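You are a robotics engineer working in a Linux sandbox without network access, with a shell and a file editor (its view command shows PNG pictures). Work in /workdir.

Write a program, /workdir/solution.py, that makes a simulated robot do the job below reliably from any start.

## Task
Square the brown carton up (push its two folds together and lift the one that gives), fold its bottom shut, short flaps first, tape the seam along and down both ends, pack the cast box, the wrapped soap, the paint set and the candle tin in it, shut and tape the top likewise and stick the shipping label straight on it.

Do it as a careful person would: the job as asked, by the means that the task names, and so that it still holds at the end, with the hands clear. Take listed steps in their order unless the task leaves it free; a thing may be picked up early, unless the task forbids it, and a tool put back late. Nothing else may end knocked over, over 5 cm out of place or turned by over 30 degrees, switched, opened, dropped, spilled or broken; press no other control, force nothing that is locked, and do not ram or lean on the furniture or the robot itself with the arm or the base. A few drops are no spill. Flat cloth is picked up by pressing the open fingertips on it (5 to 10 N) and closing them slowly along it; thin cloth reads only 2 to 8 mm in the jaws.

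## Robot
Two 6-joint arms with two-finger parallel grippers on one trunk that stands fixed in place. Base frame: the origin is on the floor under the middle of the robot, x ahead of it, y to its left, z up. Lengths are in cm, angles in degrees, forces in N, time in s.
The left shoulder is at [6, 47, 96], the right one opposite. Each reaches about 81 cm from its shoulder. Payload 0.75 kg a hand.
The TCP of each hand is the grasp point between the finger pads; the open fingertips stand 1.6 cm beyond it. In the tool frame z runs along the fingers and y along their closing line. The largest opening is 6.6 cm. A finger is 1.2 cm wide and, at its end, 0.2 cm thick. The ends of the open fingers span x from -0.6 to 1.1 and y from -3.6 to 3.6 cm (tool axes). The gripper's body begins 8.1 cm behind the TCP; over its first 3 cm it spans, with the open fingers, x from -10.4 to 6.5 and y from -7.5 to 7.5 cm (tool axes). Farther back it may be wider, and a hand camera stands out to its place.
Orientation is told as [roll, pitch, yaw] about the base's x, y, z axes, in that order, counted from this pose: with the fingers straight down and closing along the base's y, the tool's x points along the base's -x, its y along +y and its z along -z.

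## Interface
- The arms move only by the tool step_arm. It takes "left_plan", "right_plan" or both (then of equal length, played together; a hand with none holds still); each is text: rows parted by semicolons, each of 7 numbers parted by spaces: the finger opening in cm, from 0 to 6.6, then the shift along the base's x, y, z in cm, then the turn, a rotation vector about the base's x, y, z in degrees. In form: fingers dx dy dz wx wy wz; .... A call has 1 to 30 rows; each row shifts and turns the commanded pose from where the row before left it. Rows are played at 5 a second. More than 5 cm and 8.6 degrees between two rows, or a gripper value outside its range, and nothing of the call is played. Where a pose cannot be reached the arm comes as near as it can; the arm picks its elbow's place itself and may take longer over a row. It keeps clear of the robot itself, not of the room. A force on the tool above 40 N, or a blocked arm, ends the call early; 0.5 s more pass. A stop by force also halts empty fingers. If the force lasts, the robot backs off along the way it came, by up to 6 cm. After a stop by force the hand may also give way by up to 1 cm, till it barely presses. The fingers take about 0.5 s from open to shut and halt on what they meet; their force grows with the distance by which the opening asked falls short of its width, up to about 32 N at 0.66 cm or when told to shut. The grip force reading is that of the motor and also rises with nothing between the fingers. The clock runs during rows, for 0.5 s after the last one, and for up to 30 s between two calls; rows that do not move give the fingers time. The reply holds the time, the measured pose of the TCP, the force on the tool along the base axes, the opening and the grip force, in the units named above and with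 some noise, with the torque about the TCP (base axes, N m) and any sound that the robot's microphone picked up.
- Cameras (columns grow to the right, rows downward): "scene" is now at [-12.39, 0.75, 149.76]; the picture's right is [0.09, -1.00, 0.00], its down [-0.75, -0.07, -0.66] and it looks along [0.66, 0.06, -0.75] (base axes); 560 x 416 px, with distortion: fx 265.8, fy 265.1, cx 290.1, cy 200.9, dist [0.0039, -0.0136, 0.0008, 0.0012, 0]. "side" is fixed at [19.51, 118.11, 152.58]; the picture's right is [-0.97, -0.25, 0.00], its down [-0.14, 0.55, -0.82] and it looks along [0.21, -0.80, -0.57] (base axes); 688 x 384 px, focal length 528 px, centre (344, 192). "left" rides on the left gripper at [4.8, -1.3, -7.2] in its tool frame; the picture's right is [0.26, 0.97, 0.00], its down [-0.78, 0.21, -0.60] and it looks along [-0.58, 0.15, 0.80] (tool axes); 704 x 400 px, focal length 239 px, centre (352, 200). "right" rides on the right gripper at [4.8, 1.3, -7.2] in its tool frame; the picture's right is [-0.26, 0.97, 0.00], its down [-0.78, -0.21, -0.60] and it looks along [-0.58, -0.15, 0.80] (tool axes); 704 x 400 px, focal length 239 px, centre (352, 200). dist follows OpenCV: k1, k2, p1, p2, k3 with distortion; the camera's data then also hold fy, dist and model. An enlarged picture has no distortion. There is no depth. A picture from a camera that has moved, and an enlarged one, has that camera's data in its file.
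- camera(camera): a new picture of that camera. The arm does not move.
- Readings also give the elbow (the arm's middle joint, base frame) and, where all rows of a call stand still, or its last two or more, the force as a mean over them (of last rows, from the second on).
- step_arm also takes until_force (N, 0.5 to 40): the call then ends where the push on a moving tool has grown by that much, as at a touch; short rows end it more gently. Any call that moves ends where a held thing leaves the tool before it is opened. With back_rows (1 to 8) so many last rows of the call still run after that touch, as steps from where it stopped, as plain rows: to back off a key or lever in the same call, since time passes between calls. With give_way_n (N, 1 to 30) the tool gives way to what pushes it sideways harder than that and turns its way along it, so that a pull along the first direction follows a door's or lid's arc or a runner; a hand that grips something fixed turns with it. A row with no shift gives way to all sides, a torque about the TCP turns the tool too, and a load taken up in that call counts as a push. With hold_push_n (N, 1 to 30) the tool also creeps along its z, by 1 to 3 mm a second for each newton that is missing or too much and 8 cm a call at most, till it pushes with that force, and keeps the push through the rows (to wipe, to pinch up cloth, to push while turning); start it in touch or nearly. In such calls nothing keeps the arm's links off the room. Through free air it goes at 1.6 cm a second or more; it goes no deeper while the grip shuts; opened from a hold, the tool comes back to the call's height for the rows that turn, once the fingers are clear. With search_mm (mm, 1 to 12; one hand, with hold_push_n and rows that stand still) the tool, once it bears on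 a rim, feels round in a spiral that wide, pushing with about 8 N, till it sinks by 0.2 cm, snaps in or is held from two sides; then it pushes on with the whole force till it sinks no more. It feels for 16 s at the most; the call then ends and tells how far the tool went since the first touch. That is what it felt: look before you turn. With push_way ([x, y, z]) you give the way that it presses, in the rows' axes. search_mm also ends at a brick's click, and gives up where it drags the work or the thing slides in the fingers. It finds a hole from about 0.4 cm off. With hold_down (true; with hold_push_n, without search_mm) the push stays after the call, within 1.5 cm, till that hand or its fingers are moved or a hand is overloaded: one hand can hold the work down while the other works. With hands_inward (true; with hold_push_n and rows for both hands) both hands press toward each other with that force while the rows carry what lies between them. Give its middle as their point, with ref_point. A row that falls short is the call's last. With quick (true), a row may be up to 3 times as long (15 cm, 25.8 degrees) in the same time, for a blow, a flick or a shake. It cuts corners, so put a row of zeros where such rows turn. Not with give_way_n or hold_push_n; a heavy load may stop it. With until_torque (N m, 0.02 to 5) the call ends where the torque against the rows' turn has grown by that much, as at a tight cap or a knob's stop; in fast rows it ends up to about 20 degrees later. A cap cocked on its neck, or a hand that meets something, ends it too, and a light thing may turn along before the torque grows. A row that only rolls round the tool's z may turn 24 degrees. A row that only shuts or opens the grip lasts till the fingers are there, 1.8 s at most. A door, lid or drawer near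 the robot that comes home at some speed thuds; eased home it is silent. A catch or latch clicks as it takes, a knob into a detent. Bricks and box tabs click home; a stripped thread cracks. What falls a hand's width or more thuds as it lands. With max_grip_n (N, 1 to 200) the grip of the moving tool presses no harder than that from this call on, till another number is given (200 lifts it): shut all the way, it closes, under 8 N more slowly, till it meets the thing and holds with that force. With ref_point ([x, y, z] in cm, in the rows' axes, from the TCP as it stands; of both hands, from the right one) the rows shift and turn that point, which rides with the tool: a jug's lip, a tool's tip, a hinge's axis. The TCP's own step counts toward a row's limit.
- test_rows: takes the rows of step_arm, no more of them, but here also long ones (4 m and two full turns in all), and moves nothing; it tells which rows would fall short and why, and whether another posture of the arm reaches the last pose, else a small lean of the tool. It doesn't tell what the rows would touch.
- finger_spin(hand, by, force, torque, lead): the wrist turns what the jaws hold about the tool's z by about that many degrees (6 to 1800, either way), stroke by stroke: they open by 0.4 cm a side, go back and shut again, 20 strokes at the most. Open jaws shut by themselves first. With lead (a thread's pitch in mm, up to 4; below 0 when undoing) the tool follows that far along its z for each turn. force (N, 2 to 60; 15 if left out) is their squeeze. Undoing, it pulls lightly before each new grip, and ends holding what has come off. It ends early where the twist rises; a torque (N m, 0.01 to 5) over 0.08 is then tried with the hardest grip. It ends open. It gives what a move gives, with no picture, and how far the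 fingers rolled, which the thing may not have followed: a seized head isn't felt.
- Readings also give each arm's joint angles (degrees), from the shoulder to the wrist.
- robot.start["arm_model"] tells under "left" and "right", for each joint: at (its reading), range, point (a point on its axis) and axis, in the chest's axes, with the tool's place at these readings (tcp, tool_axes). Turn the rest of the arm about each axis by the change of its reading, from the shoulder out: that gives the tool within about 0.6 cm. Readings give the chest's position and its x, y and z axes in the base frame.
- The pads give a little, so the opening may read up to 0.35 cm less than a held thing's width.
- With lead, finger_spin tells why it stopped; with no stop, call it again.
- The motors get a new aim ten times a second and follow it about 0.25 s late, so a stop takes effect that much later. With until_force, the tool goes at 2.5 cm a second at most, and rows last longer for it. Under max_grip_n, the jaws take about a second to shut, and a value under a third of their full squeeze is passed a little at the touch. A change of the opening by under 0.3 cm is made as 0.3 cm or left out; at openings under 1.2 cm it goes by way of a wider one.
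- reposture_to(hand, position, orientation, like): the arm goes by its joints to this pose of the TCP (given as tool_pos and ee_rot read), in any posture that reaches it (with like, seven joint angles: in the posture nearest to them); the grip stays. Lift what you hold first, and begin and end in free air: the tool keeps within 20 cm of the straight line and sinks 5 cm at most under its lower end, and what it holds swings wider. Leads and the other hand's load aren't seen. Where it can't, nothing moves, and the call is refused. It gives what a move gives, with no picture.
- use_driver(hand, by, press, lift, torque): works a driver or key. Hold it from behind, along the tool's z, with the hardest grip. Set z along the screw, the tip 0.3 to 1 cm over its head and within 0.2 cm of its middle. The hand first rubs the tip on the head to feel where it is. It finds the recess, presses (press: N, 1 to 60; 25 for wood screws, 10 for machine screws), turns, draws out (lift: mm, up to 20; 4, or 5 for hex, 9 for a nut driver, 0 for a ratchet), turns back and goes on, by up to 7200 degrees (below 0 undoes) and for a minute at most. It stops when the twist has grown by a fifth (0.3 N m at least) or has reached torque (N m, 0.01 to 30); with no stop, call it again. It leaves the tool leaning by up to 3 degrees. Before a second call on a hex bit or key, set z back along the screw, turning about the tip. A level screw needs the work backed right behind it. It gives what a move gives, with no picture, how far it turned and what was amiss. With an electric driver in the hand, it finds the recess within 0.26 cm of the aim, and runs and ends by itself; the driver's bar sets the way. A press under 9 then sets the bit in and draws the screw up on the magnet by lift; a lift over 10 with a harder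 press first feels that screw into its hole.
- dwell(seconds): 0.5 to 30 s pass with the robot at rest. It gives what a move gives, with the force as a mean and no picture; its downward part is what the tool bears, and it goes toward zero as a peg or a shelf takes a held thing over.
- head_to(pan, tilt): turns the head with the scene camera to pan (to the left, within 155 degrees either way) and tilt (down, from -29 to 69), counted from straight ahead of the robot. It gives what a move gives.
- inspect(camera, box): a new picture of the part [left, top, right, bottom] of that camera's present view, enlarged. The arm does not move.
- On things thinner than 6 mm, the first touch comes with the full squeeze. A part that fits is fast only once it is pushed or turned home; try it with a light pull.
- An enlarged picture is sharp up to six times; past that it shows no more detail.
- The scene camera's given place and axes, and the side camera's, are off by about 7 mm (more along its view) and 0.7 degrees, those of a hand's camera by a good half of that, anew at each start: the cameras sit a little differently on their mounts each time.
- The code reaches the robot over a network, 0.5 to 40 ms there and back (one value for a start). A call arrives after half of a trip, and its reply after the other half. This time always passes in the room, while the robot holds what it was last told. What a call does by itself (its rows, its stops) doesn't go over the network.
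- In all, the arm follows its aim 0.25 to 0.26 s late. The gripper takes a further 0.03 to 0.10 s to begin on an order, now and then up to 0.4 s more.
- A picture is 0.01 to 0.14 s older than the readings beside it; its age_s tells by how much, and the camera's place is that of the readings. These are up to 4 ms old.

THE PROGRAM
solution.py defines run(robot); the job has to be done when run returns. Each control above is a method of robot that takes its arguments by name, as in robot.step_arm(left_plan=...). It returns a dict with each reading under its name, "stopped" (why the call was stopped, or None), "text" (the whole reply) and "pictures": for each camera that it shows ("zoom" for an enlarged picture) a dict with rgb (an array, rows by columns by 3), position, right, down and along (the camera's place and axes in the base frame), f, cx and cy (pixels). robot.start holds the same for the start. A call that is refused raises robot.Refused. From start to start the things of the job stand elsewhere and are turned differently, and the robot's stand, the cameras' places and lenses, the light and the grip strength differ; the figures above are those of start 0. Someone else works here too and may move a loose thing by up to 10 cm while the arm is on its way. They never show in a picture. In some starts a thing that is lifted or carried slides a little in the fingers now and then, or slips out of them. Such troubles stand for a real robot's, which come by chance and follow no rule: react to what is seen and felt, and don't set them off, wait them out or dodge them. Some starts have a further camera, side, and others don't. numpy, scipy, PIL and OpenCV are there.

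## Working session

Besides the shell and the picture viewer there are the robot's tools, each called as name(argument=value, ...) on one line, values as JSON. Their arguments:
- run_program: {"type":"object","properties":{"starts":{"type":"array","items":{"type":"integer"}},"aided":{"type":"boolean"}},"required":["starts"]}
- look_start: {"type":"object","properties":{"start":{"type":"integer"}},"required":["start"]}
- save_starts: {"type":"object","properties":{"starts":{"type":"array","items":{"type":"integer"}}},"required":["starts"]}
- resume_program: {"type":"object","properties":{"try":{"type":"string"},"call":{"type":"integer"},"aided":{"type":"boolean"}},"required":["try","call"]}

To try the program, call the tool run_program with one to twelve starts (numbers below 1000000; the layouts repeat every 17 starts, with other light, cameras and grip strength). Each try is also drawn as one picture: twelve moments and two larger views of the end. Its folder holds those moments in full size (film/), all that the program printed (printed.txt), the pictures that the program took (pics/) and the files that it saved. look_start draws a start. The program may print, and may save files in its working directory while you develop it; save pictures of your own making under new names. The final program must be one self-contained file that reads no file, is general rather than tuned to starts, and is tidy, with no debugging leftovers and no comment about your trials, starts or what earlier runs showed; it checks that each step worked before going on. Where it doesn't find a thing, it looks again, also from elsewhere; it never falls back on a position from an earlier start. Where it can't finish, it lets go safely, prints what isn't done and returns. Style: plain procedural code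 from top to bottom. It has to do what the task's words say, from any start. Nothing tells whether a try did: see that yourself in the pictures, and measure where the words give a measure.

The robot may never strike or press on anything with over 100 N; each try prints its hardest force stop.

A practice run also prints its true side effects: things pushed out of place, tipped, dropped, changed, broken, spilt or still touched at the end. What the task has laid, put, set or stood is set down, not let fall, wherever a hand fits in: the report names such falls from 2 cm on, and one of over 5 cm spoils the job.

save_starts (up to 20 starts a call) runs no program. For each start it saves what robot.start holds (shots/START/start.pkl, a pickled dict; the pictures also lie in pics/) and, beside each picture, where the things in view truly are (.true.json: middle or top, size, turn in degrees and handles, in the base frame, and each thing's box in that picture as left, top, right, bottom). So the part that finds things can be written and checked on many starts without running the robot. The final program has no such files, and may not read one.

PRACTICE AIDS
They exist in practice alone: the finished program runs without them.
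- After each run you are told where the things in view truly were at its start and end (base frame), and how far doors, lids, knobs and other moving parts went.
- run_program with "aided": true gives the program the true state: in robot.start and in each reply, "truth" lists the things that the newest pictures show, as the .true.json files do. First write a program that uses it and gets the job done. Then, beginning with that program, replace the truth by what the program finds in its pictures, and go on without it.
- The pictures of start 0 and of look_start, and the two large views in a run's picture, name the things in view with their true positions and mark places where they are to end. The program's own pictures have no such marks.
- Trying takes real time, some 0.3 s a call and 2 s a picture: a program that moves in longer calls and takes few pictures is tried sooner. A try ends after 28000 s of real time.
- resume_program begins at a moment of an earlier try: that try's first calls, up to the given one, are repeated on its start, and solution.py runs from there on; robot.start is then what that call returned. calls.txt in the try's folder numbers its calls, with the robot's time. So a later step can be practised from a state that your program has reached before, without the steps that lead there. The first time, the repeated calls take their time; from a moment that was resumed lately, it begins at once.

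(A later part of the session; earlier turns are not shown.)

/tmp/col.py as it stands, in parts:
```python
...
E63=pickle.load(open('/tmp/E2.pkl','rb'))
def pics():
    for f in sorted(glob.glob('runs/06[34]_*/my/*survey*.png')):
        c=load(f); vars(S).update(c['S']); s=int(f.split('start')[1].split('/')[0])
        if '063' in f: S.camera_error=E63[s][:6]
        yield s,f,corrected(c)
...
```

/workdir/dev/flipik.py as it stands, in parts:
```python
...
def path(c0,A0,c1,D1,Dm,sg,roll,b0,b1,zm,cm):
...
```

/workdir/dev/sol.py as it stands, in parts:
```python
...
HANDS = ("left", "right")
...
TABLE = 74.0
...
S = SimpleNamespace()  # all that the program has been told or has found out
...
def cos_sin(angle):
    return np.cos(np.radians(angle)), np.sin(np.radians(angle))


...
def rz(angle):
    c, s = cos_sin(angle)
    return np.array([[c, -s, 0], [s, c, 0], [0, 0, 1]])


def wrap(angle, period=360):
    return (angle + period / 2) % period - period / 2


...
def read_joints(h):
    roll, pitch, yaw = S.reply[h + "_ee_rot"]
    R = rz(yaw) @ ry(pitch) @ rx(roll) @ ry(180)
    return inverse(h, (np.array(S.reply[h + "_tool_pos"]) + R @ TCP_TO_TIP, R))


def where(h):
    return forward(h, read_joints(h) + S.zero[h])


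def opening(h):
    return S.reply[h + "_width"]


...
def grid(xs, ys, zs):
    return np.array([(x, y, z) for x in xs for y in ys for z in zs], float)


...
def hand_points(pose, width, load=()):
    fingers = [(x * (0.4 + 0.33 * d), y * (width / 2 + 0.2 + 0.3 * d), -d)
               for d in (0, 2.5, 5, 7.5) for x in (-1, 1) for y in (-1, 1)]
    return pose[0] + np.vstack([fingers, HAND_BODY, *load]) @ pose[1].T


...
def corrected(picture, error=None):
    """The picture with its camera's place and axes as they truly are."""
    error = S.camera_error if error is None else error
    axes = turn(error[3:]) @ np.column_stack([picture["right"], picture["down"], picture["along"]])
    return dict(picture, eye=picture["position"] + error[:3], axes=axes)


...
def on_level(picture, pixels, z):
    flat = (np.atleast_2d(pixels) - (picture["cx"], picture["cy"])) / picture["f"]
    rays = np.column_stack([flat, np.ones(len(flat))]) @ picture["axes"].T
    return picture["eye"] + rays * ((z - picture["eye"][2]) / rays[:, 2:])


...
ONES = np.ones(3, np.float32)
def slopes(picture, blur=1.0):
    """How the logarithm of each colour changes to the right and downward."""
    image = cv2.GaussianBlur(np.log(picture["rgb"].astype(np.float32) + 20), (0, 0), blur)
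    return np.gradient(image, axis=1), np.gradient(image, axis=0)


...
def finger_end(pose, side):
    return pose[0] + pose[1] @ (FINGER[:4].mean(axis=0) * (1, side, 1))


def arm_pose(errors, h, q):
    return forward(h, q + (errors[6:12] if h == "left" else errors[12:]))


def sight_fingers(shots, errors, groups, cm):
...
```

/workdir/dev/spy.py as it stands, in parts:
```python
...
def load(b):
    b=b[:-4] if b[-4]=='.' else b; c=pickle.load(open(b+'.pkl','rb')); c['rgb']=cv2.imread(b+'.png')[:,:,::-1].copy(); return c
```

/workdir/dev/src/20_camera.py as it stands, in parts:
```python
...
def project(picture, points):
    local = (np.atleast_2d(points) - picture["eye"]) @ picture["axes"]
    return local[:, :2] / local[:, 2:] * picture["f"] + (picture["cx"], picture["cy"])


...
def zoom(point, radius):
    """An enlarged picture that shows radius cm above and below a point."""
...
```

```bash
cd /workdir && cat > dev/src/40_see.py <<'E'
# ---------------------------------------------------------------- finding things
COLOURS = {  # logarithms of red to green, blue to green and brightness, each against those of the table top
    "table": [(0, 0, 0), (-0.02, -0.05, -0.4), (-0.03, -0.08, -0.8)],
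    "white": [(0.09, 0.15, 0.3), (0.05, 0.13, 0.05), (0.11, 0.04, -0.3)],
    "pink": [(0.13, 0.22, 0.05), (0.27, 0.2, 0.1), (0.43, 0.17, -0.4)],
    "yellow": [(0.12, -0.39, 0.2), (0.06, -0.25, 0.05), (0.23, -0.69, -0.6)],
    "green": [(-0.27, -0.24, -0.5), (-0.2, -0.15, -0.1)],
    "brown": [(0.34, -0.17, 0), (0.16, -0.15, 0), (0.33, -0.24, -0.6), (0.35, -0.25, -1.2)],
    "orange": [(0.43, -0.48, -0.6), (0.38, -0.45, -0.1), (0.65, -0.4, -0.5)],
    "red": [(0.85, 0, -0.9), (1.05, 0, -0.7), (0.7, 0.05, -0.5)],
    "dark": [(0.08, 0.08, -1.0), (0.07, 0.17, -0.7), (0.12, 0.1, -1.6)]}


def cuboid(length, width, bottom, top, u=0, v=0):
    return grid((u - length / 2, u + length / 2), (v - width / 2, v + width / 2), (bottom, top))


def drum(radius, bottom, top, u=0, v=0):
    return np.array([(u + radius * np.cos(a), v + radius * np.sin(a), z)
                     for a in np.arange(24) * np.pi / 12 for z in (bottom, top)])


GOODS = {"wrapped soap": (7.8, 5.2, 2.6), "paint set": (9.2, 3.4, 3.2), "cast box": (8.4, 5.4, 3.0),
         "candle tin": (5.4, 5.4, 3.7)}
SHAPES = {  # a shape is a list of convex parts, each with its colour
    name: [(colour, cuboid(*GOODS[name][:2], z, TABLE + GOODS[name][2])) for z in (TABLE, TABLE + GOODS[name][2])]
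    for name, colour in (("wrapped soap", "pink"), ("paint set", "yellow"), ("cast box", "white"))}
SHAPES["candle tin"] = [("white", drum(2.25, 77.7, 77.7)), ("green", drum(2.7, TABLE, 77.7))]
SHAPES["feeder"] = [("white", cuboid(11.4, 7.6, 81.5, 81.5, u=-2.6)), ("dark", cuboid(11.6, 11.8, TABLE, 81.4))]
SHAPES["tape gun"] = [("red", drum(3.7, 79.5, 79.5, 3.8, 0.75)), ("orange", drum(5.45, 74.4, 79.3, 3.8, 0.75)),
                      ("red", cuboid(13, 2.1, 75.3, 78.5, -8.8, -1.72))]
SHAPES["flat carton"] = [("brown", cuboid(24.4, 36.6, 74.3, 75, v=-7.5))]


def view(point, radius):
    """An enlarged picture with its colours named; what the robot itself hides has no name."""
    picture = zoom(np.array(point, float), radius)
    image = np.log(cv2.GaussianBlur(picture["rgb"].astype(np.float32), (0, 0), 1) + 8)
    tones = np.dstack([image[..., 0] - image[..., 1], image[..., 2] - image[..., 1], image[..., 1]])
    greenish = tones[(tones[..., 1] < -0.08) & (tones[..., 2] > 4.4)]
    if len(greenish) > 1000:
        greenish = greenish[greenish[:, 0] < np.percentile(greenish[:, 0], 10) + 0.05]
        if np.median(greenish[:, 0]) < 0.03:
            S.table_tone = np.median(greenish, axis=0)
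    names, samples = zip(*[(i, tone) for i, kind in enumerate(COLOURS.values()) for tone in kind])
    weights = np.float32([1, 1, 0.22])
    gaps = [((tones - np.float32(S.table_tone + tone)) * weights) ** 2 @ ONES for tone in samples]
    picture["colours"] = np.array(names, np.uint8)[np.argmin(gaps, axis=0)]
    picture["slopes"] = slopes(picture)
    hide(picture, grid((-5, 17.9), (-65, 65), (83,)))
    for h in HANDS:
        points = hand_points(where(h), opening(h))
        for part in (points[:16][0::2], points[:16][1::2], points[16:]):
            hide(picture, part)
    return picture


def outline(picture, points):
    return cv2.convexHull(np.float32(project(picture, points)))[:, 0]


def hide(picture, points):
    cv2.fillConvexPoly(picture["colours"], np.int32(outline(picture, points)), 255)


def placed(points, place):
    return points @ rz(place[2]).T + (place[0], place[1], 0)


def pixels_at(picture, points, places):
    """Where points of a shape appear for each of many places: two tables, of columns and of rows."""
    c, s = cos_sin(places[:, 2:])
    world = np.dstack([places[:, :1] + c * points[:, 0] - s * points[:, 1],
                       places[:, 1:2] + s * points[:, 0] + c * points[:, 1], 0 * c + points[:, 2]])
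    return np.float32(project(picture, world.reshape(-1, 3)).T.reshape(2, len(places), -1))


def inner_points(picture, shape, place):
    """For each part, points in it that no earlier part of another colour covers."""
    parts = []
    for i, (colour, corners) in enumerate(shape):
        points = np.random.default_rng(0).dirichlet(np.full(len(corners), 1.2 / len(corners)), 80) @ corners
        points += 0.06 * (corners.mean(axis=0) - points)
        for other, cover in shape[:i]:
            if other != colour:
                points = points[depth_in(picture, placed(cover, place), placed(points, place)) < 0]
        parts.append((colour, points))
    return parts


def depth_in(picture, corners, points):
    """How many pixels deep points appear inside the outline of a part."""
    hull = outline(picture, corners)
    return np.array([cv2.pointPolygonTest(hull, tuple(pixel), True) for pixel in project(picture, points)])


def colour_fit(picture, parts, places):
    """For each place, the share of a shape's points with the right colour; hidden ones count a little."""
    shares = []
    for colour, points in parts:
        seen = cv2.remap(picture["colours"], *pixels_at(picture, points, places), cv2.INTER_NEAREST, borderValue=255)
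        shares.append((seen == list(COLOURS).index(colour)) + 0.35 * (seen == 255))
    return np.hstack(shares).mean(axis=1)


def edge_points(picture, shape, place, inner=True):
    """Points along the outlines of a shape's parts, with the way across the outline in the picture."""
    points, ways = [], []
    for i, (_, corners) in enumerate(shape):
        pixels = project(picture, placed(corners, place))
        hull = cv2.convexHull(np.float32(pixels), returnPoints=False)[:, 0]
        for a, b in zip(hull, np.roll(hull, -1)):
            along = pixels[b] - pixels[a]
            count = int(np.linalg.norm(along) / 5) + 1
            line = np.linspace(corners[a], corners[b], 2 * count + 1)[1::2]
            for _, other in [] if inner else shape[:i] + shape[i + 1:]:
                line = line[depth_in(picture, placed(other, place), placed(line, place)) < 1] if len(line) else line
            points += list(line)
            ways += [np.array([along[1], -along[0]]) / (np.linalg.norm(along) + 1e-6)] * len(line)
    return np.array(points), np.array(ways)


def edge_fit(picture, points, ways, places):
    """For each place, how sharply the picture changes across these outline points."""
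    pixels = pixels_at(picture, points, places)
    right, down = (cv2.remap(slope, *pixels, cv2.INTER_LINEAR) for slope in picture["slopes"])
    slope = right * ways[:, :1] + down * ways[:, 1:]
    tint = slope - slope.mean(axis=2, keepdims=True)
    shown = cv2.remap(picture["colours"], *pixels, cv2.INTER_NEAREST, borderValue=255) != 255
    return np.where(shown, np.tanh(4 * np.linalg.norm(slope, axis=2) + 12 * np.linalg.norm(tint, axis=2)), 0.2).mean(axis=1)


def around(place, cm, step, degrees, turn_step):
    shifts, turns = np.arange(-cm, cm + 0.001, step), np.arange(-degrees, degrees + 0.001, turn_step)
    return np.stack(np.meshgrid(shifts, shifts, turns), axis=-1).reshape(-1, 3) + place


def best_of(places, fit):
    return places[np.argmax(np.concatenate([fit(part) for part in np.array_split(places, len(places) // 4000 + 1)]))]


def locate(picture, shape, near, cm, degrees, inner=True):
    """The place, within so many cm and degrees of one, at which a shape fits the picture, and how well (0 to 1)."""
    place = np.array(near, float)
    for span in ((cm, max(1, cm / 14), degrees, min(12, degrees / 3) + 1e-6), (1.5, 0.5, min(12, degrees), 3)):
        parts = inner_points(picture, shape, place)
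        place = best_of(around(place, *span), lambda places: colour_fit(picture, parts, places))
    size = np.ptp(np.vstack([corners for _, corners in shape])[:, :2], axis=0).max()
    twist = min(70 / size, degrees / 2)
    for step, count in ((0.2, 5), (0.06, 3)):
        points, ways = edge_points(picture, shape, place, inner)
        place = best_of(around(place, step * count, step, step * count * twist, step * twist + 1e-6),
                        lambda places: edge_fit(picture, points, ways, places) + 0.5 * colour_fit(picture, parts, places))
    return place, colour_fit(picture, inner_points(picture, shape, place), place[None])[0]


E
sed -i 's/    S.camera_error = np.zeros(6)/    S.camera_error, S.table_tone = np.zeros(6), np.array([-0.08, -0.18, 5.25])/' dev/src/20_camera.py
./build; cat > /tmp/v1.py <<'E'
exec(open('/tmp/col.py').read().split('if __name__')[0])
import time
PAL=np.array([(120,160,120),(255,255,255),(200,120,255),(0,255,255),(0,140,0),(80,130,190),(0,120,255),(0,0,220),(40,40,40)]+[(128,128,128)]*247,np.uint8)
N={'feeder':'label feeder','tape gun':'red tape gun','flat carton':'brown carton'}
ims=[]; err={}
P={}
for s,f,c in pics(): P.setdefault(s,[]).append(c)
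for s,cs in P.items():
    S.table_tone=np.array([-.08,-.18,5.25]); V=[]; T=cs[-1]['truth']; vars(S).update(cs[0]['S'])
    for c in (cs if len(cs)==3 else [cs[2],cs[3],cs[1]]):
        sol.zoom=lambda *a:dict(c); V.append(view((0,0,0),1))
    t0=time.time(); line=[]
    for n,i,near,cm,deg in (('flat carton',2,(37,-3,10),18,36),('feeder',0,(52,25,0),22,48),('tape gun',1,(47,-43,30),20,48),('paint set',1,(32,-37,0),20,90),('wrapped soap',0,(35,25,0),25,90),('candle tin',0,(35,25,0),25,0),('cast box',0,(35,25,0),25,90)):
        p,q=locate(V[i],SHAPES[n],near,cm,deg)
        for v in V:
            for _,k in SHAPES[n]: hide(v,placed(k,p)) if q>.5 else 0
        t=T.get(N.get(n,n))
        if t:
            e=np.r_[p[:2]-t['centre'][:2],wrap(p[2]-t['yaw']-90*(n in('feeder','flat carton')),180)*(n!='candle tin')]; err.setdefault(n,[]).append(np.r_[e,q]); line.append('%s %5.2f %5.2f %4.1f q%.2f'%(n[:4],*e,q))
    print(s,' | '.join(line),'%.1fs'%(time.time()-t0))
    if s in(104,114,128,119):
        for c in (cs if len(cs)==3 else [cs[2],cs[3],cs[1]]):
            sol.zoom=lambda *a:dict(c); ims.append(cv2.resize(PAL[view((0,0,0),1)['colours']],(480,355),interpolation=cv2.INTER_NEAREST))
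for n,e in err.items(): e=np.array(e); print(n,'med',np.median(e,0),'sd',e.std(0))
cv2.imwrite('v/a.png',np.vstack([np.hstack(ims[i:i+3]) for i in range(0,len(ims),3)]))
E
python3 /tmp/v1.py
```

```text
104 flat  0.17 -0.17  1.9 q0.98 | feed  0.27  0.46  1.0 q0.95 | tape  0.47  0.13  0.5 q0.84 | pain -0.47 -0.39 14.5 q0.62 | wrap -0.20  0.20  0.1 q0.96 | cand -0.02  0.62  0.0 q0.96 | cast -0.09  0.24  0.2 q1.00 12.4s
11 flat  0.15 -0.12  1.6 q1.00 | feed  0.25  0.01 -0.3 q0.91 | tape  0.20  0.47 -0.3 q0.95 | pain  0.27  0.27  0.5 q0.97 | wrap  0.20 -0.03 -0.2 q1.00 | cand -19.40 -10.91 -0.0 q0.80 | cast  0.23 -0.04  0.2 q0.74 14.7s
114 flat  1.07 -1.30 -0.3 q0.99 | feed  0.94 -0.04 -0.7 q0.97 | tape  0.06 -0.25 -0.7 q0.85 | pain  0.05 -0.13 -1.0 q0.87 | wrap  0.67 -0.11 -0.9 q0.34 | cand  0.78 -0.27 -0.0 q0.97 | cast  0.73 -0.00 -0.2 q1.00 14.4s
13 flat -0.59  0.18  1.4 q1.00 | feed -0.80  0.21  0.4 q0.94 | tape -0.43  0.90  1.9 q0.97 | pain -0.01  0.43  1.0 q0.97 | wrap -0.65  0.09  0.3 q1.00 | cand -0.77  0.17  0.0 q0.82 | cast -0.56  0.17  1.0 q1.00 15.9s
3 flat -0.91  0.07  1.0 q0.92 | feed -0.79  0.19 -0.3 q0.94 | tape -0.96  0.39  1.9 q0.90 | pain -0.76  0.13  0.0 q0.91 | wrap -0.80  0.19 -0.8 q0.99 | cand -12.94 -2.82 -0.0 q0.79 | cast 16.16 16.46 -51.2 q1.00 14.9s
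119 flat -0.38 -0.46  1.3 q1.00 | feed -0.13  0.16  3.1 q0.82 | tape -0.34  0.08  0.2 q0.95 | pain -1.99  0.77  0.4 q0.76 | wrap -0.20  0.00  0.1 q0.99 | cand -1.97 -12.60 -0.0 q0.72 | cast  0.28 -0.02 18.2 q0.78 14.9s
120 flat  0.30  0.27  0.7 q0.98 | feed  0.08  0.78  1.0 q0.95 | tape  0.31  0.59  1.3 q0.97 | pain  0.25  0.46  1.0 q0.98 | wrap -0.07  0.60  0.3 q1.00 | cand -1.07 -23.19  0.0 q0.76 | cast 21.19 37.57 85.8 q0.99 15.0s
121 flat  0.09  0.01  1.7 q0.98 | feed  0.19  0.40  1.6 q0.96 | tape  0.45  0.13  1.4 q0.96 | pain  0.39 -0.11  0.4 q0.95 | wrap -0.24  0.16  0.5 q1.00 | cand -0.10  0.54  0.0 q0.83 | cast -0.19  0.24  0.2 q1.00 15.0s
123 flat -0.22 -0.32  1.7 q1.00 | feed  0.04  0.12  0.3 q0.96 | tape -0.25  0.15  1.2 q0.95 | pain -0.13  0.08 -1.0 q0.91 | wrap  0.02  0.09  0.2 q1.00 | cand -15.28 -15.71  0.0 q0.80 | cast -1.84  1.10 -88.8 q0.68 15.5s
124 flat  0.57  0.18  0.5 q1.00 | feed  0.37  0.33  0.6 q0.96 | tape  0.45  0.41  1.0 q0.95 | pain  0.56  0.26 -0.0 q1.00 | wrap  0.35  0.25  0.0 q1.00 | cand -6.19 -17.72  0.0 q0.77 | cast 22.81 35.18 -83.8 q0.99 15.4s
125 flat  0.15 -0.61  0.3 q1.00 | feed  0.27 -0.08 -0.3 q0.95 | tape -0.13 -0.17  0.4 q0.96 | pain -0.13 -0.20  0.4 q1.00 | wrap  0.12 -0.06  0.3 q1.00 | cand -14.26 -23.38  0.0 q0.77 | cast 23.33 38.86 -31.7 q1.00 15.1s
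126 flat  0.06 -0.68  2.6 q0.94 | feed -0.17  0.49  0.4 q0.94 | tape  0.52  0.54  1.3 q0.96 | pain  0.50  0.17  1.9 q0.99 | wrap -0.25  0.23  0.6 q1.00 | cand -0.30  0.17  0.0 q0.92 | cast -0.21  0.10  0.0 q0.98 14.1s
127 flat -0.39  0.21  0.7 q1.00 | feed -0.35  0.49  0.0 q0.94 | tape -0.33  0.14  0.5 q0.97 | pain -0.38  0.05  0.0 q1.00 | wrap -0.75  0.23 -0.2 q1.00 | cand -25.80 -7.82 -0.0 q0.81 | cast 20.91 21.98  5.2 q0.97 14.8s
128 flat -0.24 -0.03  1.2 q0.98 | feed -0.43  0.10  0.3 q0.94 | tape -0.40  0.35  1.4 q0.95 | pain -0.31  0.18  0.2 q0.98 | wrap -0.38  0.13 -3.4 q1.00 | cand -6.24 -14.21 -0.0 q0.82 | cast 31.09 34.36 87.3 q1.00 14.7s
129 flat -0.27 -0.68  0.7 q0.86 | feed -0.06 -0.48 -0.7 q0.92 | tape -0.94 -0.51 -0.2 q0.97 | pain -0.84 -0.36 -1.8 q0.69 | wrap -0.26 -0.48 -0.7 q1.00 | cand  0.15 -0.30 -0.0 q0.97 | cast 17.38 25.30 -31.7 q1.00 14.8s
133 flat  0.13 -0.18  0.7 q0.92 | feed -0.06 -0.02  0.3 q0.97 | tape  0.08  0.07  0.4 q0.96 | pain  0.16  0.02  0.5 q0.93 | wrap  0.03 -0.04 -0.5 q0.96 | cand  9.59  3.15  0.0 q0.73 | cast -0.01 -0.15 -4.2 q0.75 15.1s
134 flat  0.37 -0.23  0.5 q0.99 | feed  0.39 -0.07 -0.3 q0.93 | tape  0.13 -0.09  0.5 q0.96 | pain  0.20 -0.14  0.5 q1.00 | wrap  0.25 -0.08  0.3 q0.94 | cand  0.25 -0.03 -0.0 q0.96 | cast 22.20 35.12 87.2 q1.00 13.4s
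flat carton med [ 0.09 -0.17  0.97  0.99] sd [0.45 0.4  0.69 0.04]
feeder med [0.04 0.16 0.3  0.94] sd [0.42 0.29 0.92 0.03]
tape gun med [0.06 0.14 0.52 0.96] sd [0.45 0.33 0.75 0.04]
paint set med [-0.01  0.08  0.43  0.97] sd [0.6  0.29 3.48 0.11]
wrapped soap med [-0.2   0.09  0.08  1.  ] sd [0.38 0.22 0.91 0.15]
candle tin med [-1.07 -2.82  0.    0.81] sd [8.77 8.73 0.   0.08]
cast box med [0.73 1.1  0.17 1.  ] sd [11.4  16.08 50.    0.11]
```

View /workdir/v/a.png

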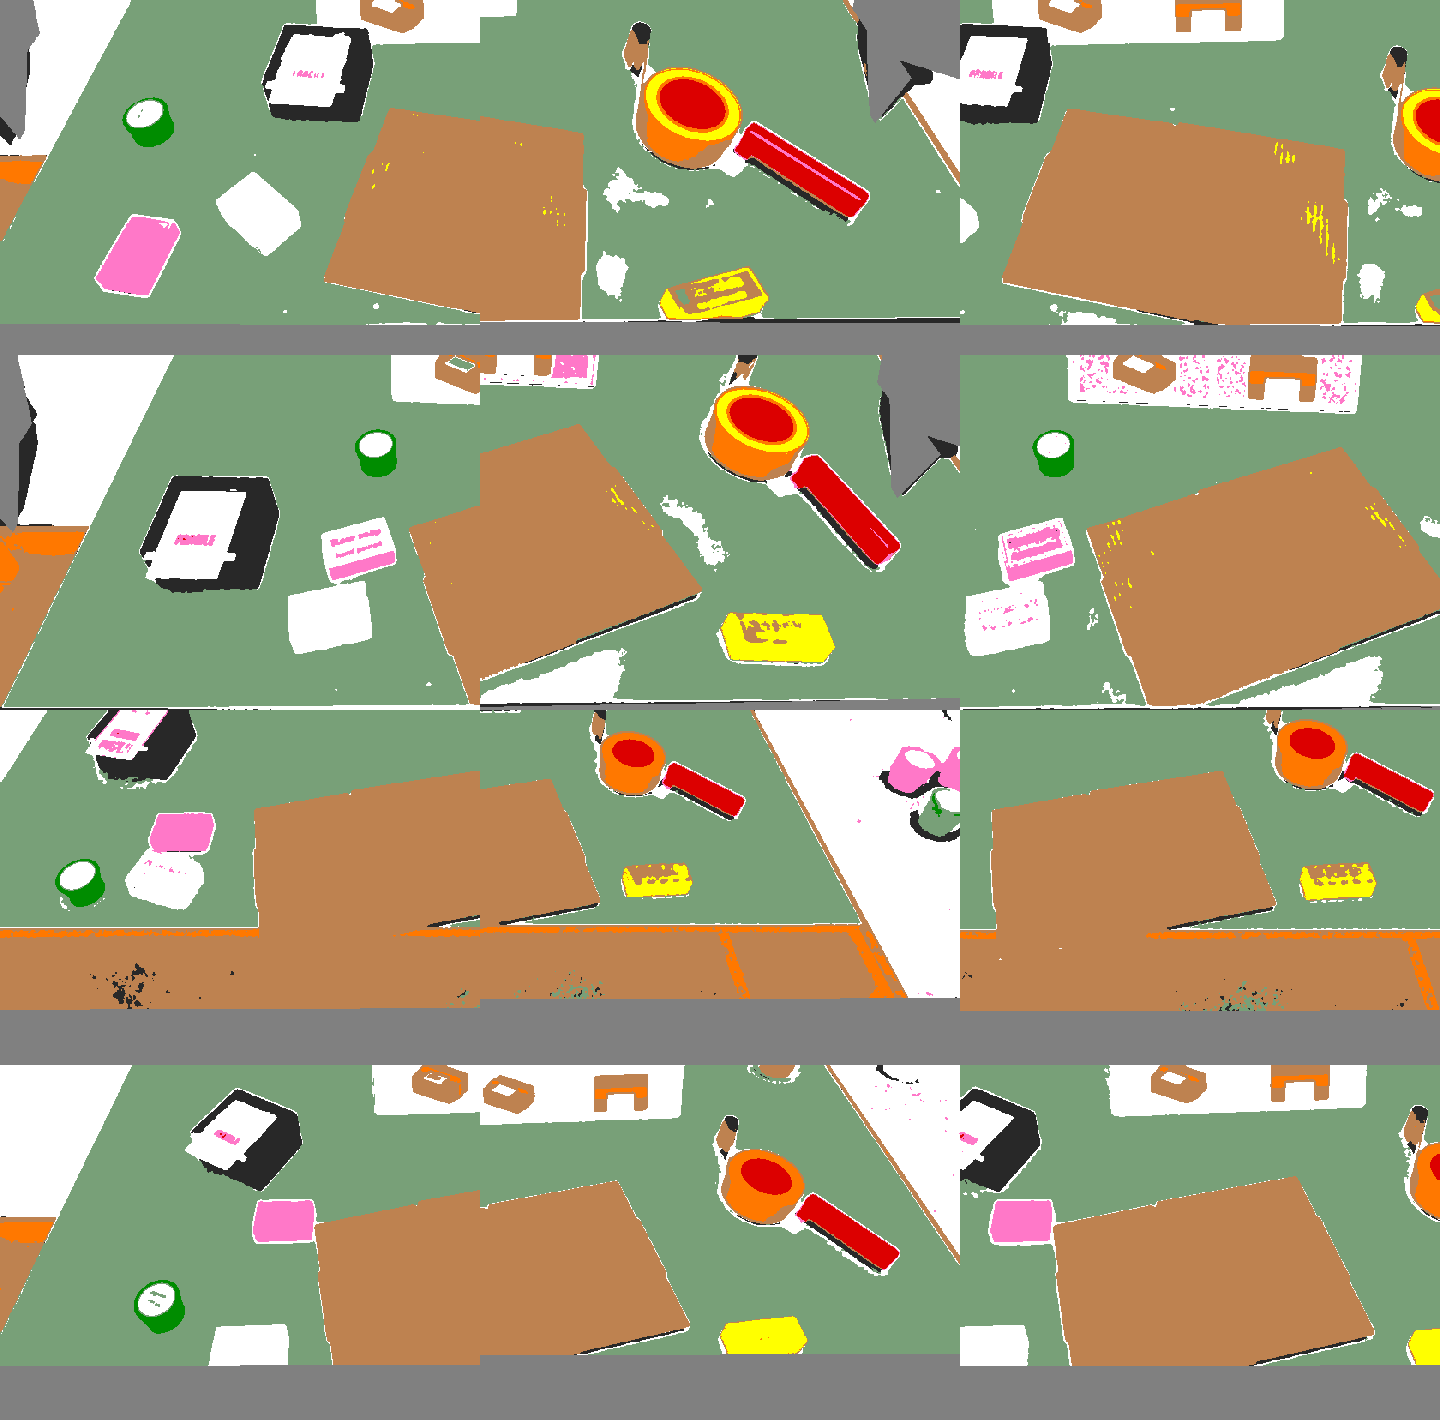

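```bash
cd /workdir && python3 - <<'E'
s=open('dev/src/40_see.py').read()
s=s.replace('''        shares.append((seen == list(COLOURS).index(colour)) + 0.35 * (seen == 255))
    return np.hstack(shares).mean(axis=1)''','''        worth = np.zeros(256, np.float32)
        worth[[list(COLOURS).index(name) for name in (MISTAKEN.get(colour, colour), colour)] + [255]] = 0.5, 1, 0.35
        shares.append(worth[seen].mean(axis=1))
    return np.mean(shares, axis=0)''')
s=s.replace('''(0.12, 0.1, -1.6)]}
''','''(0.12, 0.1, -1.6)]}
MISTAKEN = {"pink": "white", "yellow": "brown", "orange": "yellow"}  # what glare makes of a colour
''')
s=s.replace('''    picture["colours"] = np.array(names, np.uint8)[np.argmin(gaps, axis=0)]
''','''    picture["colours"] = np.array(names, np.uint8)[np.argmin(gaps, axis=0)]
    picture["bare"] = cv2.morphologyEx(np.uint8(picture["colours"] == 0) & (tones[..., 2] > S.table_tone[2] - 0.6),
                                       cv2.MORPH_OPEN, np.ones((5, 5)))
''')
open('dev/src/40_see.py','w').write(s)
E
./build; cat > /tmp/v2.py <<'E'
exec(open('/tmp/col.py').read().split('if __name__')[0])
N={'feeder':'label feeder','tape gun':'red tape gun','flat carton':'brown carton'}
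P={}; OUT={}
for s,f,c in pics(): P.setdefault(s,[]).append(c)
for s,cs in P.items():
    S.table_tone=np.array([-.08,-.18,5.25]); V=[]; T=cs[-1]['truth']; vars(S).update(cs[0]['S']); obs=[]
    for c in (cs if len(cs)==3 else [cs[2],cs[3],cs[1]]):
        sol.zoom=lambda *a:dict(c); V.append(view((0,0,0),1))
    for n,i,z in (('feeder',0,80.5),('tape gun',1,78),('paint set',1,76.5),('wrapped soap',0,76),('candle tin',0,77),('cast box',0,76.3)):
        t=T.get(N.get(n,n))
        if not t: continue
        tp=np.r_[t['centre'][:2],t['yaw']+90*(n=='feeder')]; p,q=locate(V[i],SHAPES[n],tp,2,0 if n=='candle tin' else 6)
        if q>.8: obs.append(({k:v for k,v in V[i].items() if k in('position','right','down','along','f','cx','cy')},np.r_[tp[:2],z],project(V[i],np.r_[p[:2],z])[0]))
    d=[]
    for i,f in enumerate(sorted(glob.glob(f'runs/06[34]_start{s}/my/*calibrate*.png'))):
        c=load(f); vars(S).update(c['S']); h=HANDS[i%2]; d.append((h,read_joints(h),corrected(c)))
    e=E63[s] if s in E63 else np.r_[cs[0]['S']['camera_error'],cs[0]['S']['zero']['left'],cs[0]['S']['zero']['right']]
    sg=sight_fingers(d,e,[(1,),(-1,)],.8)
    OUT[s]=(e,[(h,q,{k:v for k,v in c.items() if k not in('rgb','S','truth')},side,px) for h,q,c,side,px in sg],obs)
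pickle.dump(OUT,open('/tmp/BA.pkl','wb'))
E
time python3 /tmp/v2.py; cat > /tmp/ba.py <<'E'
import sys,pickle; sys.path.insert(0,'/workdir/dev')
import sol; from sol import *
np.set_printoptions(precision=2,suppress=True,linewidth=190)
B=pickle.load(open('/tmp/BA.pkl','rb'))
usual=np.array([1,.7,1,.7,.7,.7]+[1.2,.5,.7,3,1.5,2]*2+[1.5])
def cam(c,e): c=corrected(c,e[:6]); c['f']=c['f']*(1+e[18]/100); return c
def fm(e,sg):
    o=[]
    for h,q,c,side,px in sg:
        c=cam(c,e); end=finger_end(arm_pose(e[:18],h,q),side); o.append((project(c,end)[0]-px)*np.linalg.norm(end-c['eye'])/c['f'])
    return np.array(o)
def om(e,obs): return np.array([(on_level(cam(c,e),px,P[2])[0]-P)[:2] for c,P,px in obs])
if __name__=='__main__':
  X=[]
  for s,(e,sg,obs) in B.items():
    x=least_squares(lambda e:np.r_[fm(e,sg).ravel(),om(e,obs).ravel(),.04*e/usual],np.r_[e,0],loss='cauchy',f_scale=.15,ftol=1e-4).x; X.append(x)
    m=np.linalg.norm(fm(x,sg),axis=1); print(s,x[:6],x[6:12],x[12:18],'f%.1f'%x[18],'fing %.2f %.2f'%(np.median(m),np.sort(m)[-4]),'obj %.2f'%np.abs(om(x,obs)).mean(),'was',om(np.r_[e,0],obs).mean(0))
  print(np.mean(X,0)); print(np.std(X,0)); pickle.dump(dict(zip(B,X)),open('/tmp/X.pkl','wb'))
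E
python3 /tmp/ba.py
```

```text
104 [-0.31 -0.36 -0.28 -0.08  0.23 -0.08] [-0.63 -0.39 -0.13  0.99  1.16  0.43] [ 1.42 -0.09 -0.35 -2.86 -1.06 -2.19] f1.6 fing 0.05 0.10 obj 0.13 was [0.1 0.3]
11 [ 0.7  -1.1  -1.08 -0.1  -0.01 -0.16] [-1.14  0.15  0.07  2.81 -0.43 -0.29] [-0.79 -0.09  0.69  1.75 -1.26  1.84] f-2.1 fing 0.04 0.08 obj 0.08 was [0.24 0.15]
114 [ 1.61  0.6  -0.38  0.17 -0.4  -0.83] [ 1.55  0.56 -0.82 -3.27 -2.15 -1.6 ] [-0.03  0.12 -0.26 -0.62 -0.08  0.49] f0.9 fing 0.04 0.09 obj 0.23 was [ 0.49 -0.13]
13 [ 0.86 -0.12 -1.16 -0.14  0.31  0.39] [-0.95  0.18  0.01  1.55  0.58 -1.06] [-1.02  0.07  0.32  3.12 -1.16 -1.14] f0.2 fing 0.06 0.26 obj 0.12 was [-0.54  0.32]
3 [-2.5  -0.01  2.07  0.6   0.29  0.5 ] [ 1.98  0.08 -0.15 -4.87 -0.02 -0.3 ] [ 1.48 -0.31  0.56 -3.99 -0.71  0.27] f2.1 fing 0.11 0.33 obj 0.07 was [-0.82  0.22]
119 [-1.03 -0.03 -0.32 -0.44 -0.6  -0.34] [-1.18 -0.32  0.26  3.14  1.2   0.56] [-1.03 -0.42  0.28  2.33  1.42 -0.93] f-0.0 fing 0.06 0.14 obj 0.09 was [-0.27  0.04]
120 [ 2.5   0.7  -1.96  0.98  0.04 -0.04] [ 0.59  0.15  0.02 -3.04  0.56  0.53] [-0.39 -0.14  0.18  2.34 -1.2   4.77] f-1.4 fing 0.04 0.13 obj 0.33 was [0.04 0.54]
121 [-1.69 -0.08  1.44  0.02 -0.21 -0.21] [-0.61 -0.31 -0.17  0.96  1.25  0.51] [ 1.38  0.02 -0.35 -2.83 -1.01 -2.13] f2.4 fing 0.05 0.09 obj 0.17 was [0.09 0.23]
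123 [ 0.87 -0.42 -0.31 -0.23  0.27  0.28] [ 1.61  0.5  -0.14 -4.07 -0.76 -1.67] [ 0.63  0.22 -0.3  -1.53 -0.17 -0.24] f1.2 fing 0.05 0.08 obj 0.06 was [-0.03  0.09]
124 [ 1.02 -0.23 -0.3  -0.12 -0.01  0.11] [ 0.01 -0.12  0.23 -0.29 -1.16 -0.24] [-0.51 -0.11  0.47  1.36 -1.32  0.86] f-1.4 fing 0.06 0.14 obj 0.06 was [0.38 0.28]
125 [ 0.05 -0.41 -1.32 -0.48  0.61 -0.14] [ 0.    0.14 -0.14  0.23 -0.26  0.42] [ 0.44 -0.23  0.04 -1.67  0.54 -1.85] f-0.0 fing 0.06 0.13 obj 0.08 was [ 0.08 -0.11]
126 [-1.24 -0.62  0.45 -0.25 -0.77  0.62] [-0.54 -0.38  0.4   0.38  0.5  -3.51] [ 1.12  0.13 -0.18 -1.8  -1.61 -1.35] f0.4 fing 0.06 0.08 obj 0.23 was [-0.01  0.29]
127 [-3.43 -0.33  1.27  0.78 -0.59  0.33] [ 0.72 -0.7  -0.11 -1.96  2.5   2.43] [ 1.21 -0.47 -0.12 -2.78  2.21 -2.34] f3.6 fing 0.06 0.12 obj 0.13 was [-0.52  0.33]
128 [-0.48 -0.6  -0.47  0.2  -0.01 -0.13] [-0.51 -0.23  0.27  1.3   0.9  -2.16] [-1.1  -0.1  -0.08  2.77  1.17 -2.6 ] f-0.1 fing 0.05 0.12 obj 0.07 was [-0.41  0.15]
129 [-1.59  0.22  0.57  0.34 -0.03 -0.39] [ 0.51  0.24 -0.74  0.39 -0.09 -2.69] [ 0.25 -0.28  0.39 -2.14  1.95  2.26] f1.4 fing 0.05 0.08 obj 0.30 was [-0.24 -0.43]
133 [ 0.13  0.61 -1.34 -0.28 -0.34 -0.05] [-1.56 -0.4   0.84  3.91 -0.34 -0.8 ] [-0.86 -0.25  0.15  2.12 -0.51  0.49] f-0.9 fing 0.07 0.24 obj 0.05 was [ 0.04 -0.03]
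134 [-0.73  0.74  0.05 -0.53 -0.28 -0.56] [-0.13  0.4  -0.4   0.31 -0.03  2.7 ] [ 0.74  0.27 -0.26 -1.93 -0.43 -0.64] f-0.0 fing 0.03 0.09 obj 0.03 was [ 0.21 -0.05]
[-0.31 -0.08 -0.18  0.03 -0.09 -0.04 -0.02 -0.03 -0.04 -0.09  0.2  -0.4   0.17 -0.1   0.07 -0.37 -0.19 -0.26  0.46]
[1.48 0.5  1.05 0.42 0.36 0.37 1.01 0.35 0.39 2.47 1.04 1.6  0.93 0.21 0.33 2.33 1.18 1.89 1.46]
real	1m52.935s
user	3m18.311s
sys	0m1.218s
```

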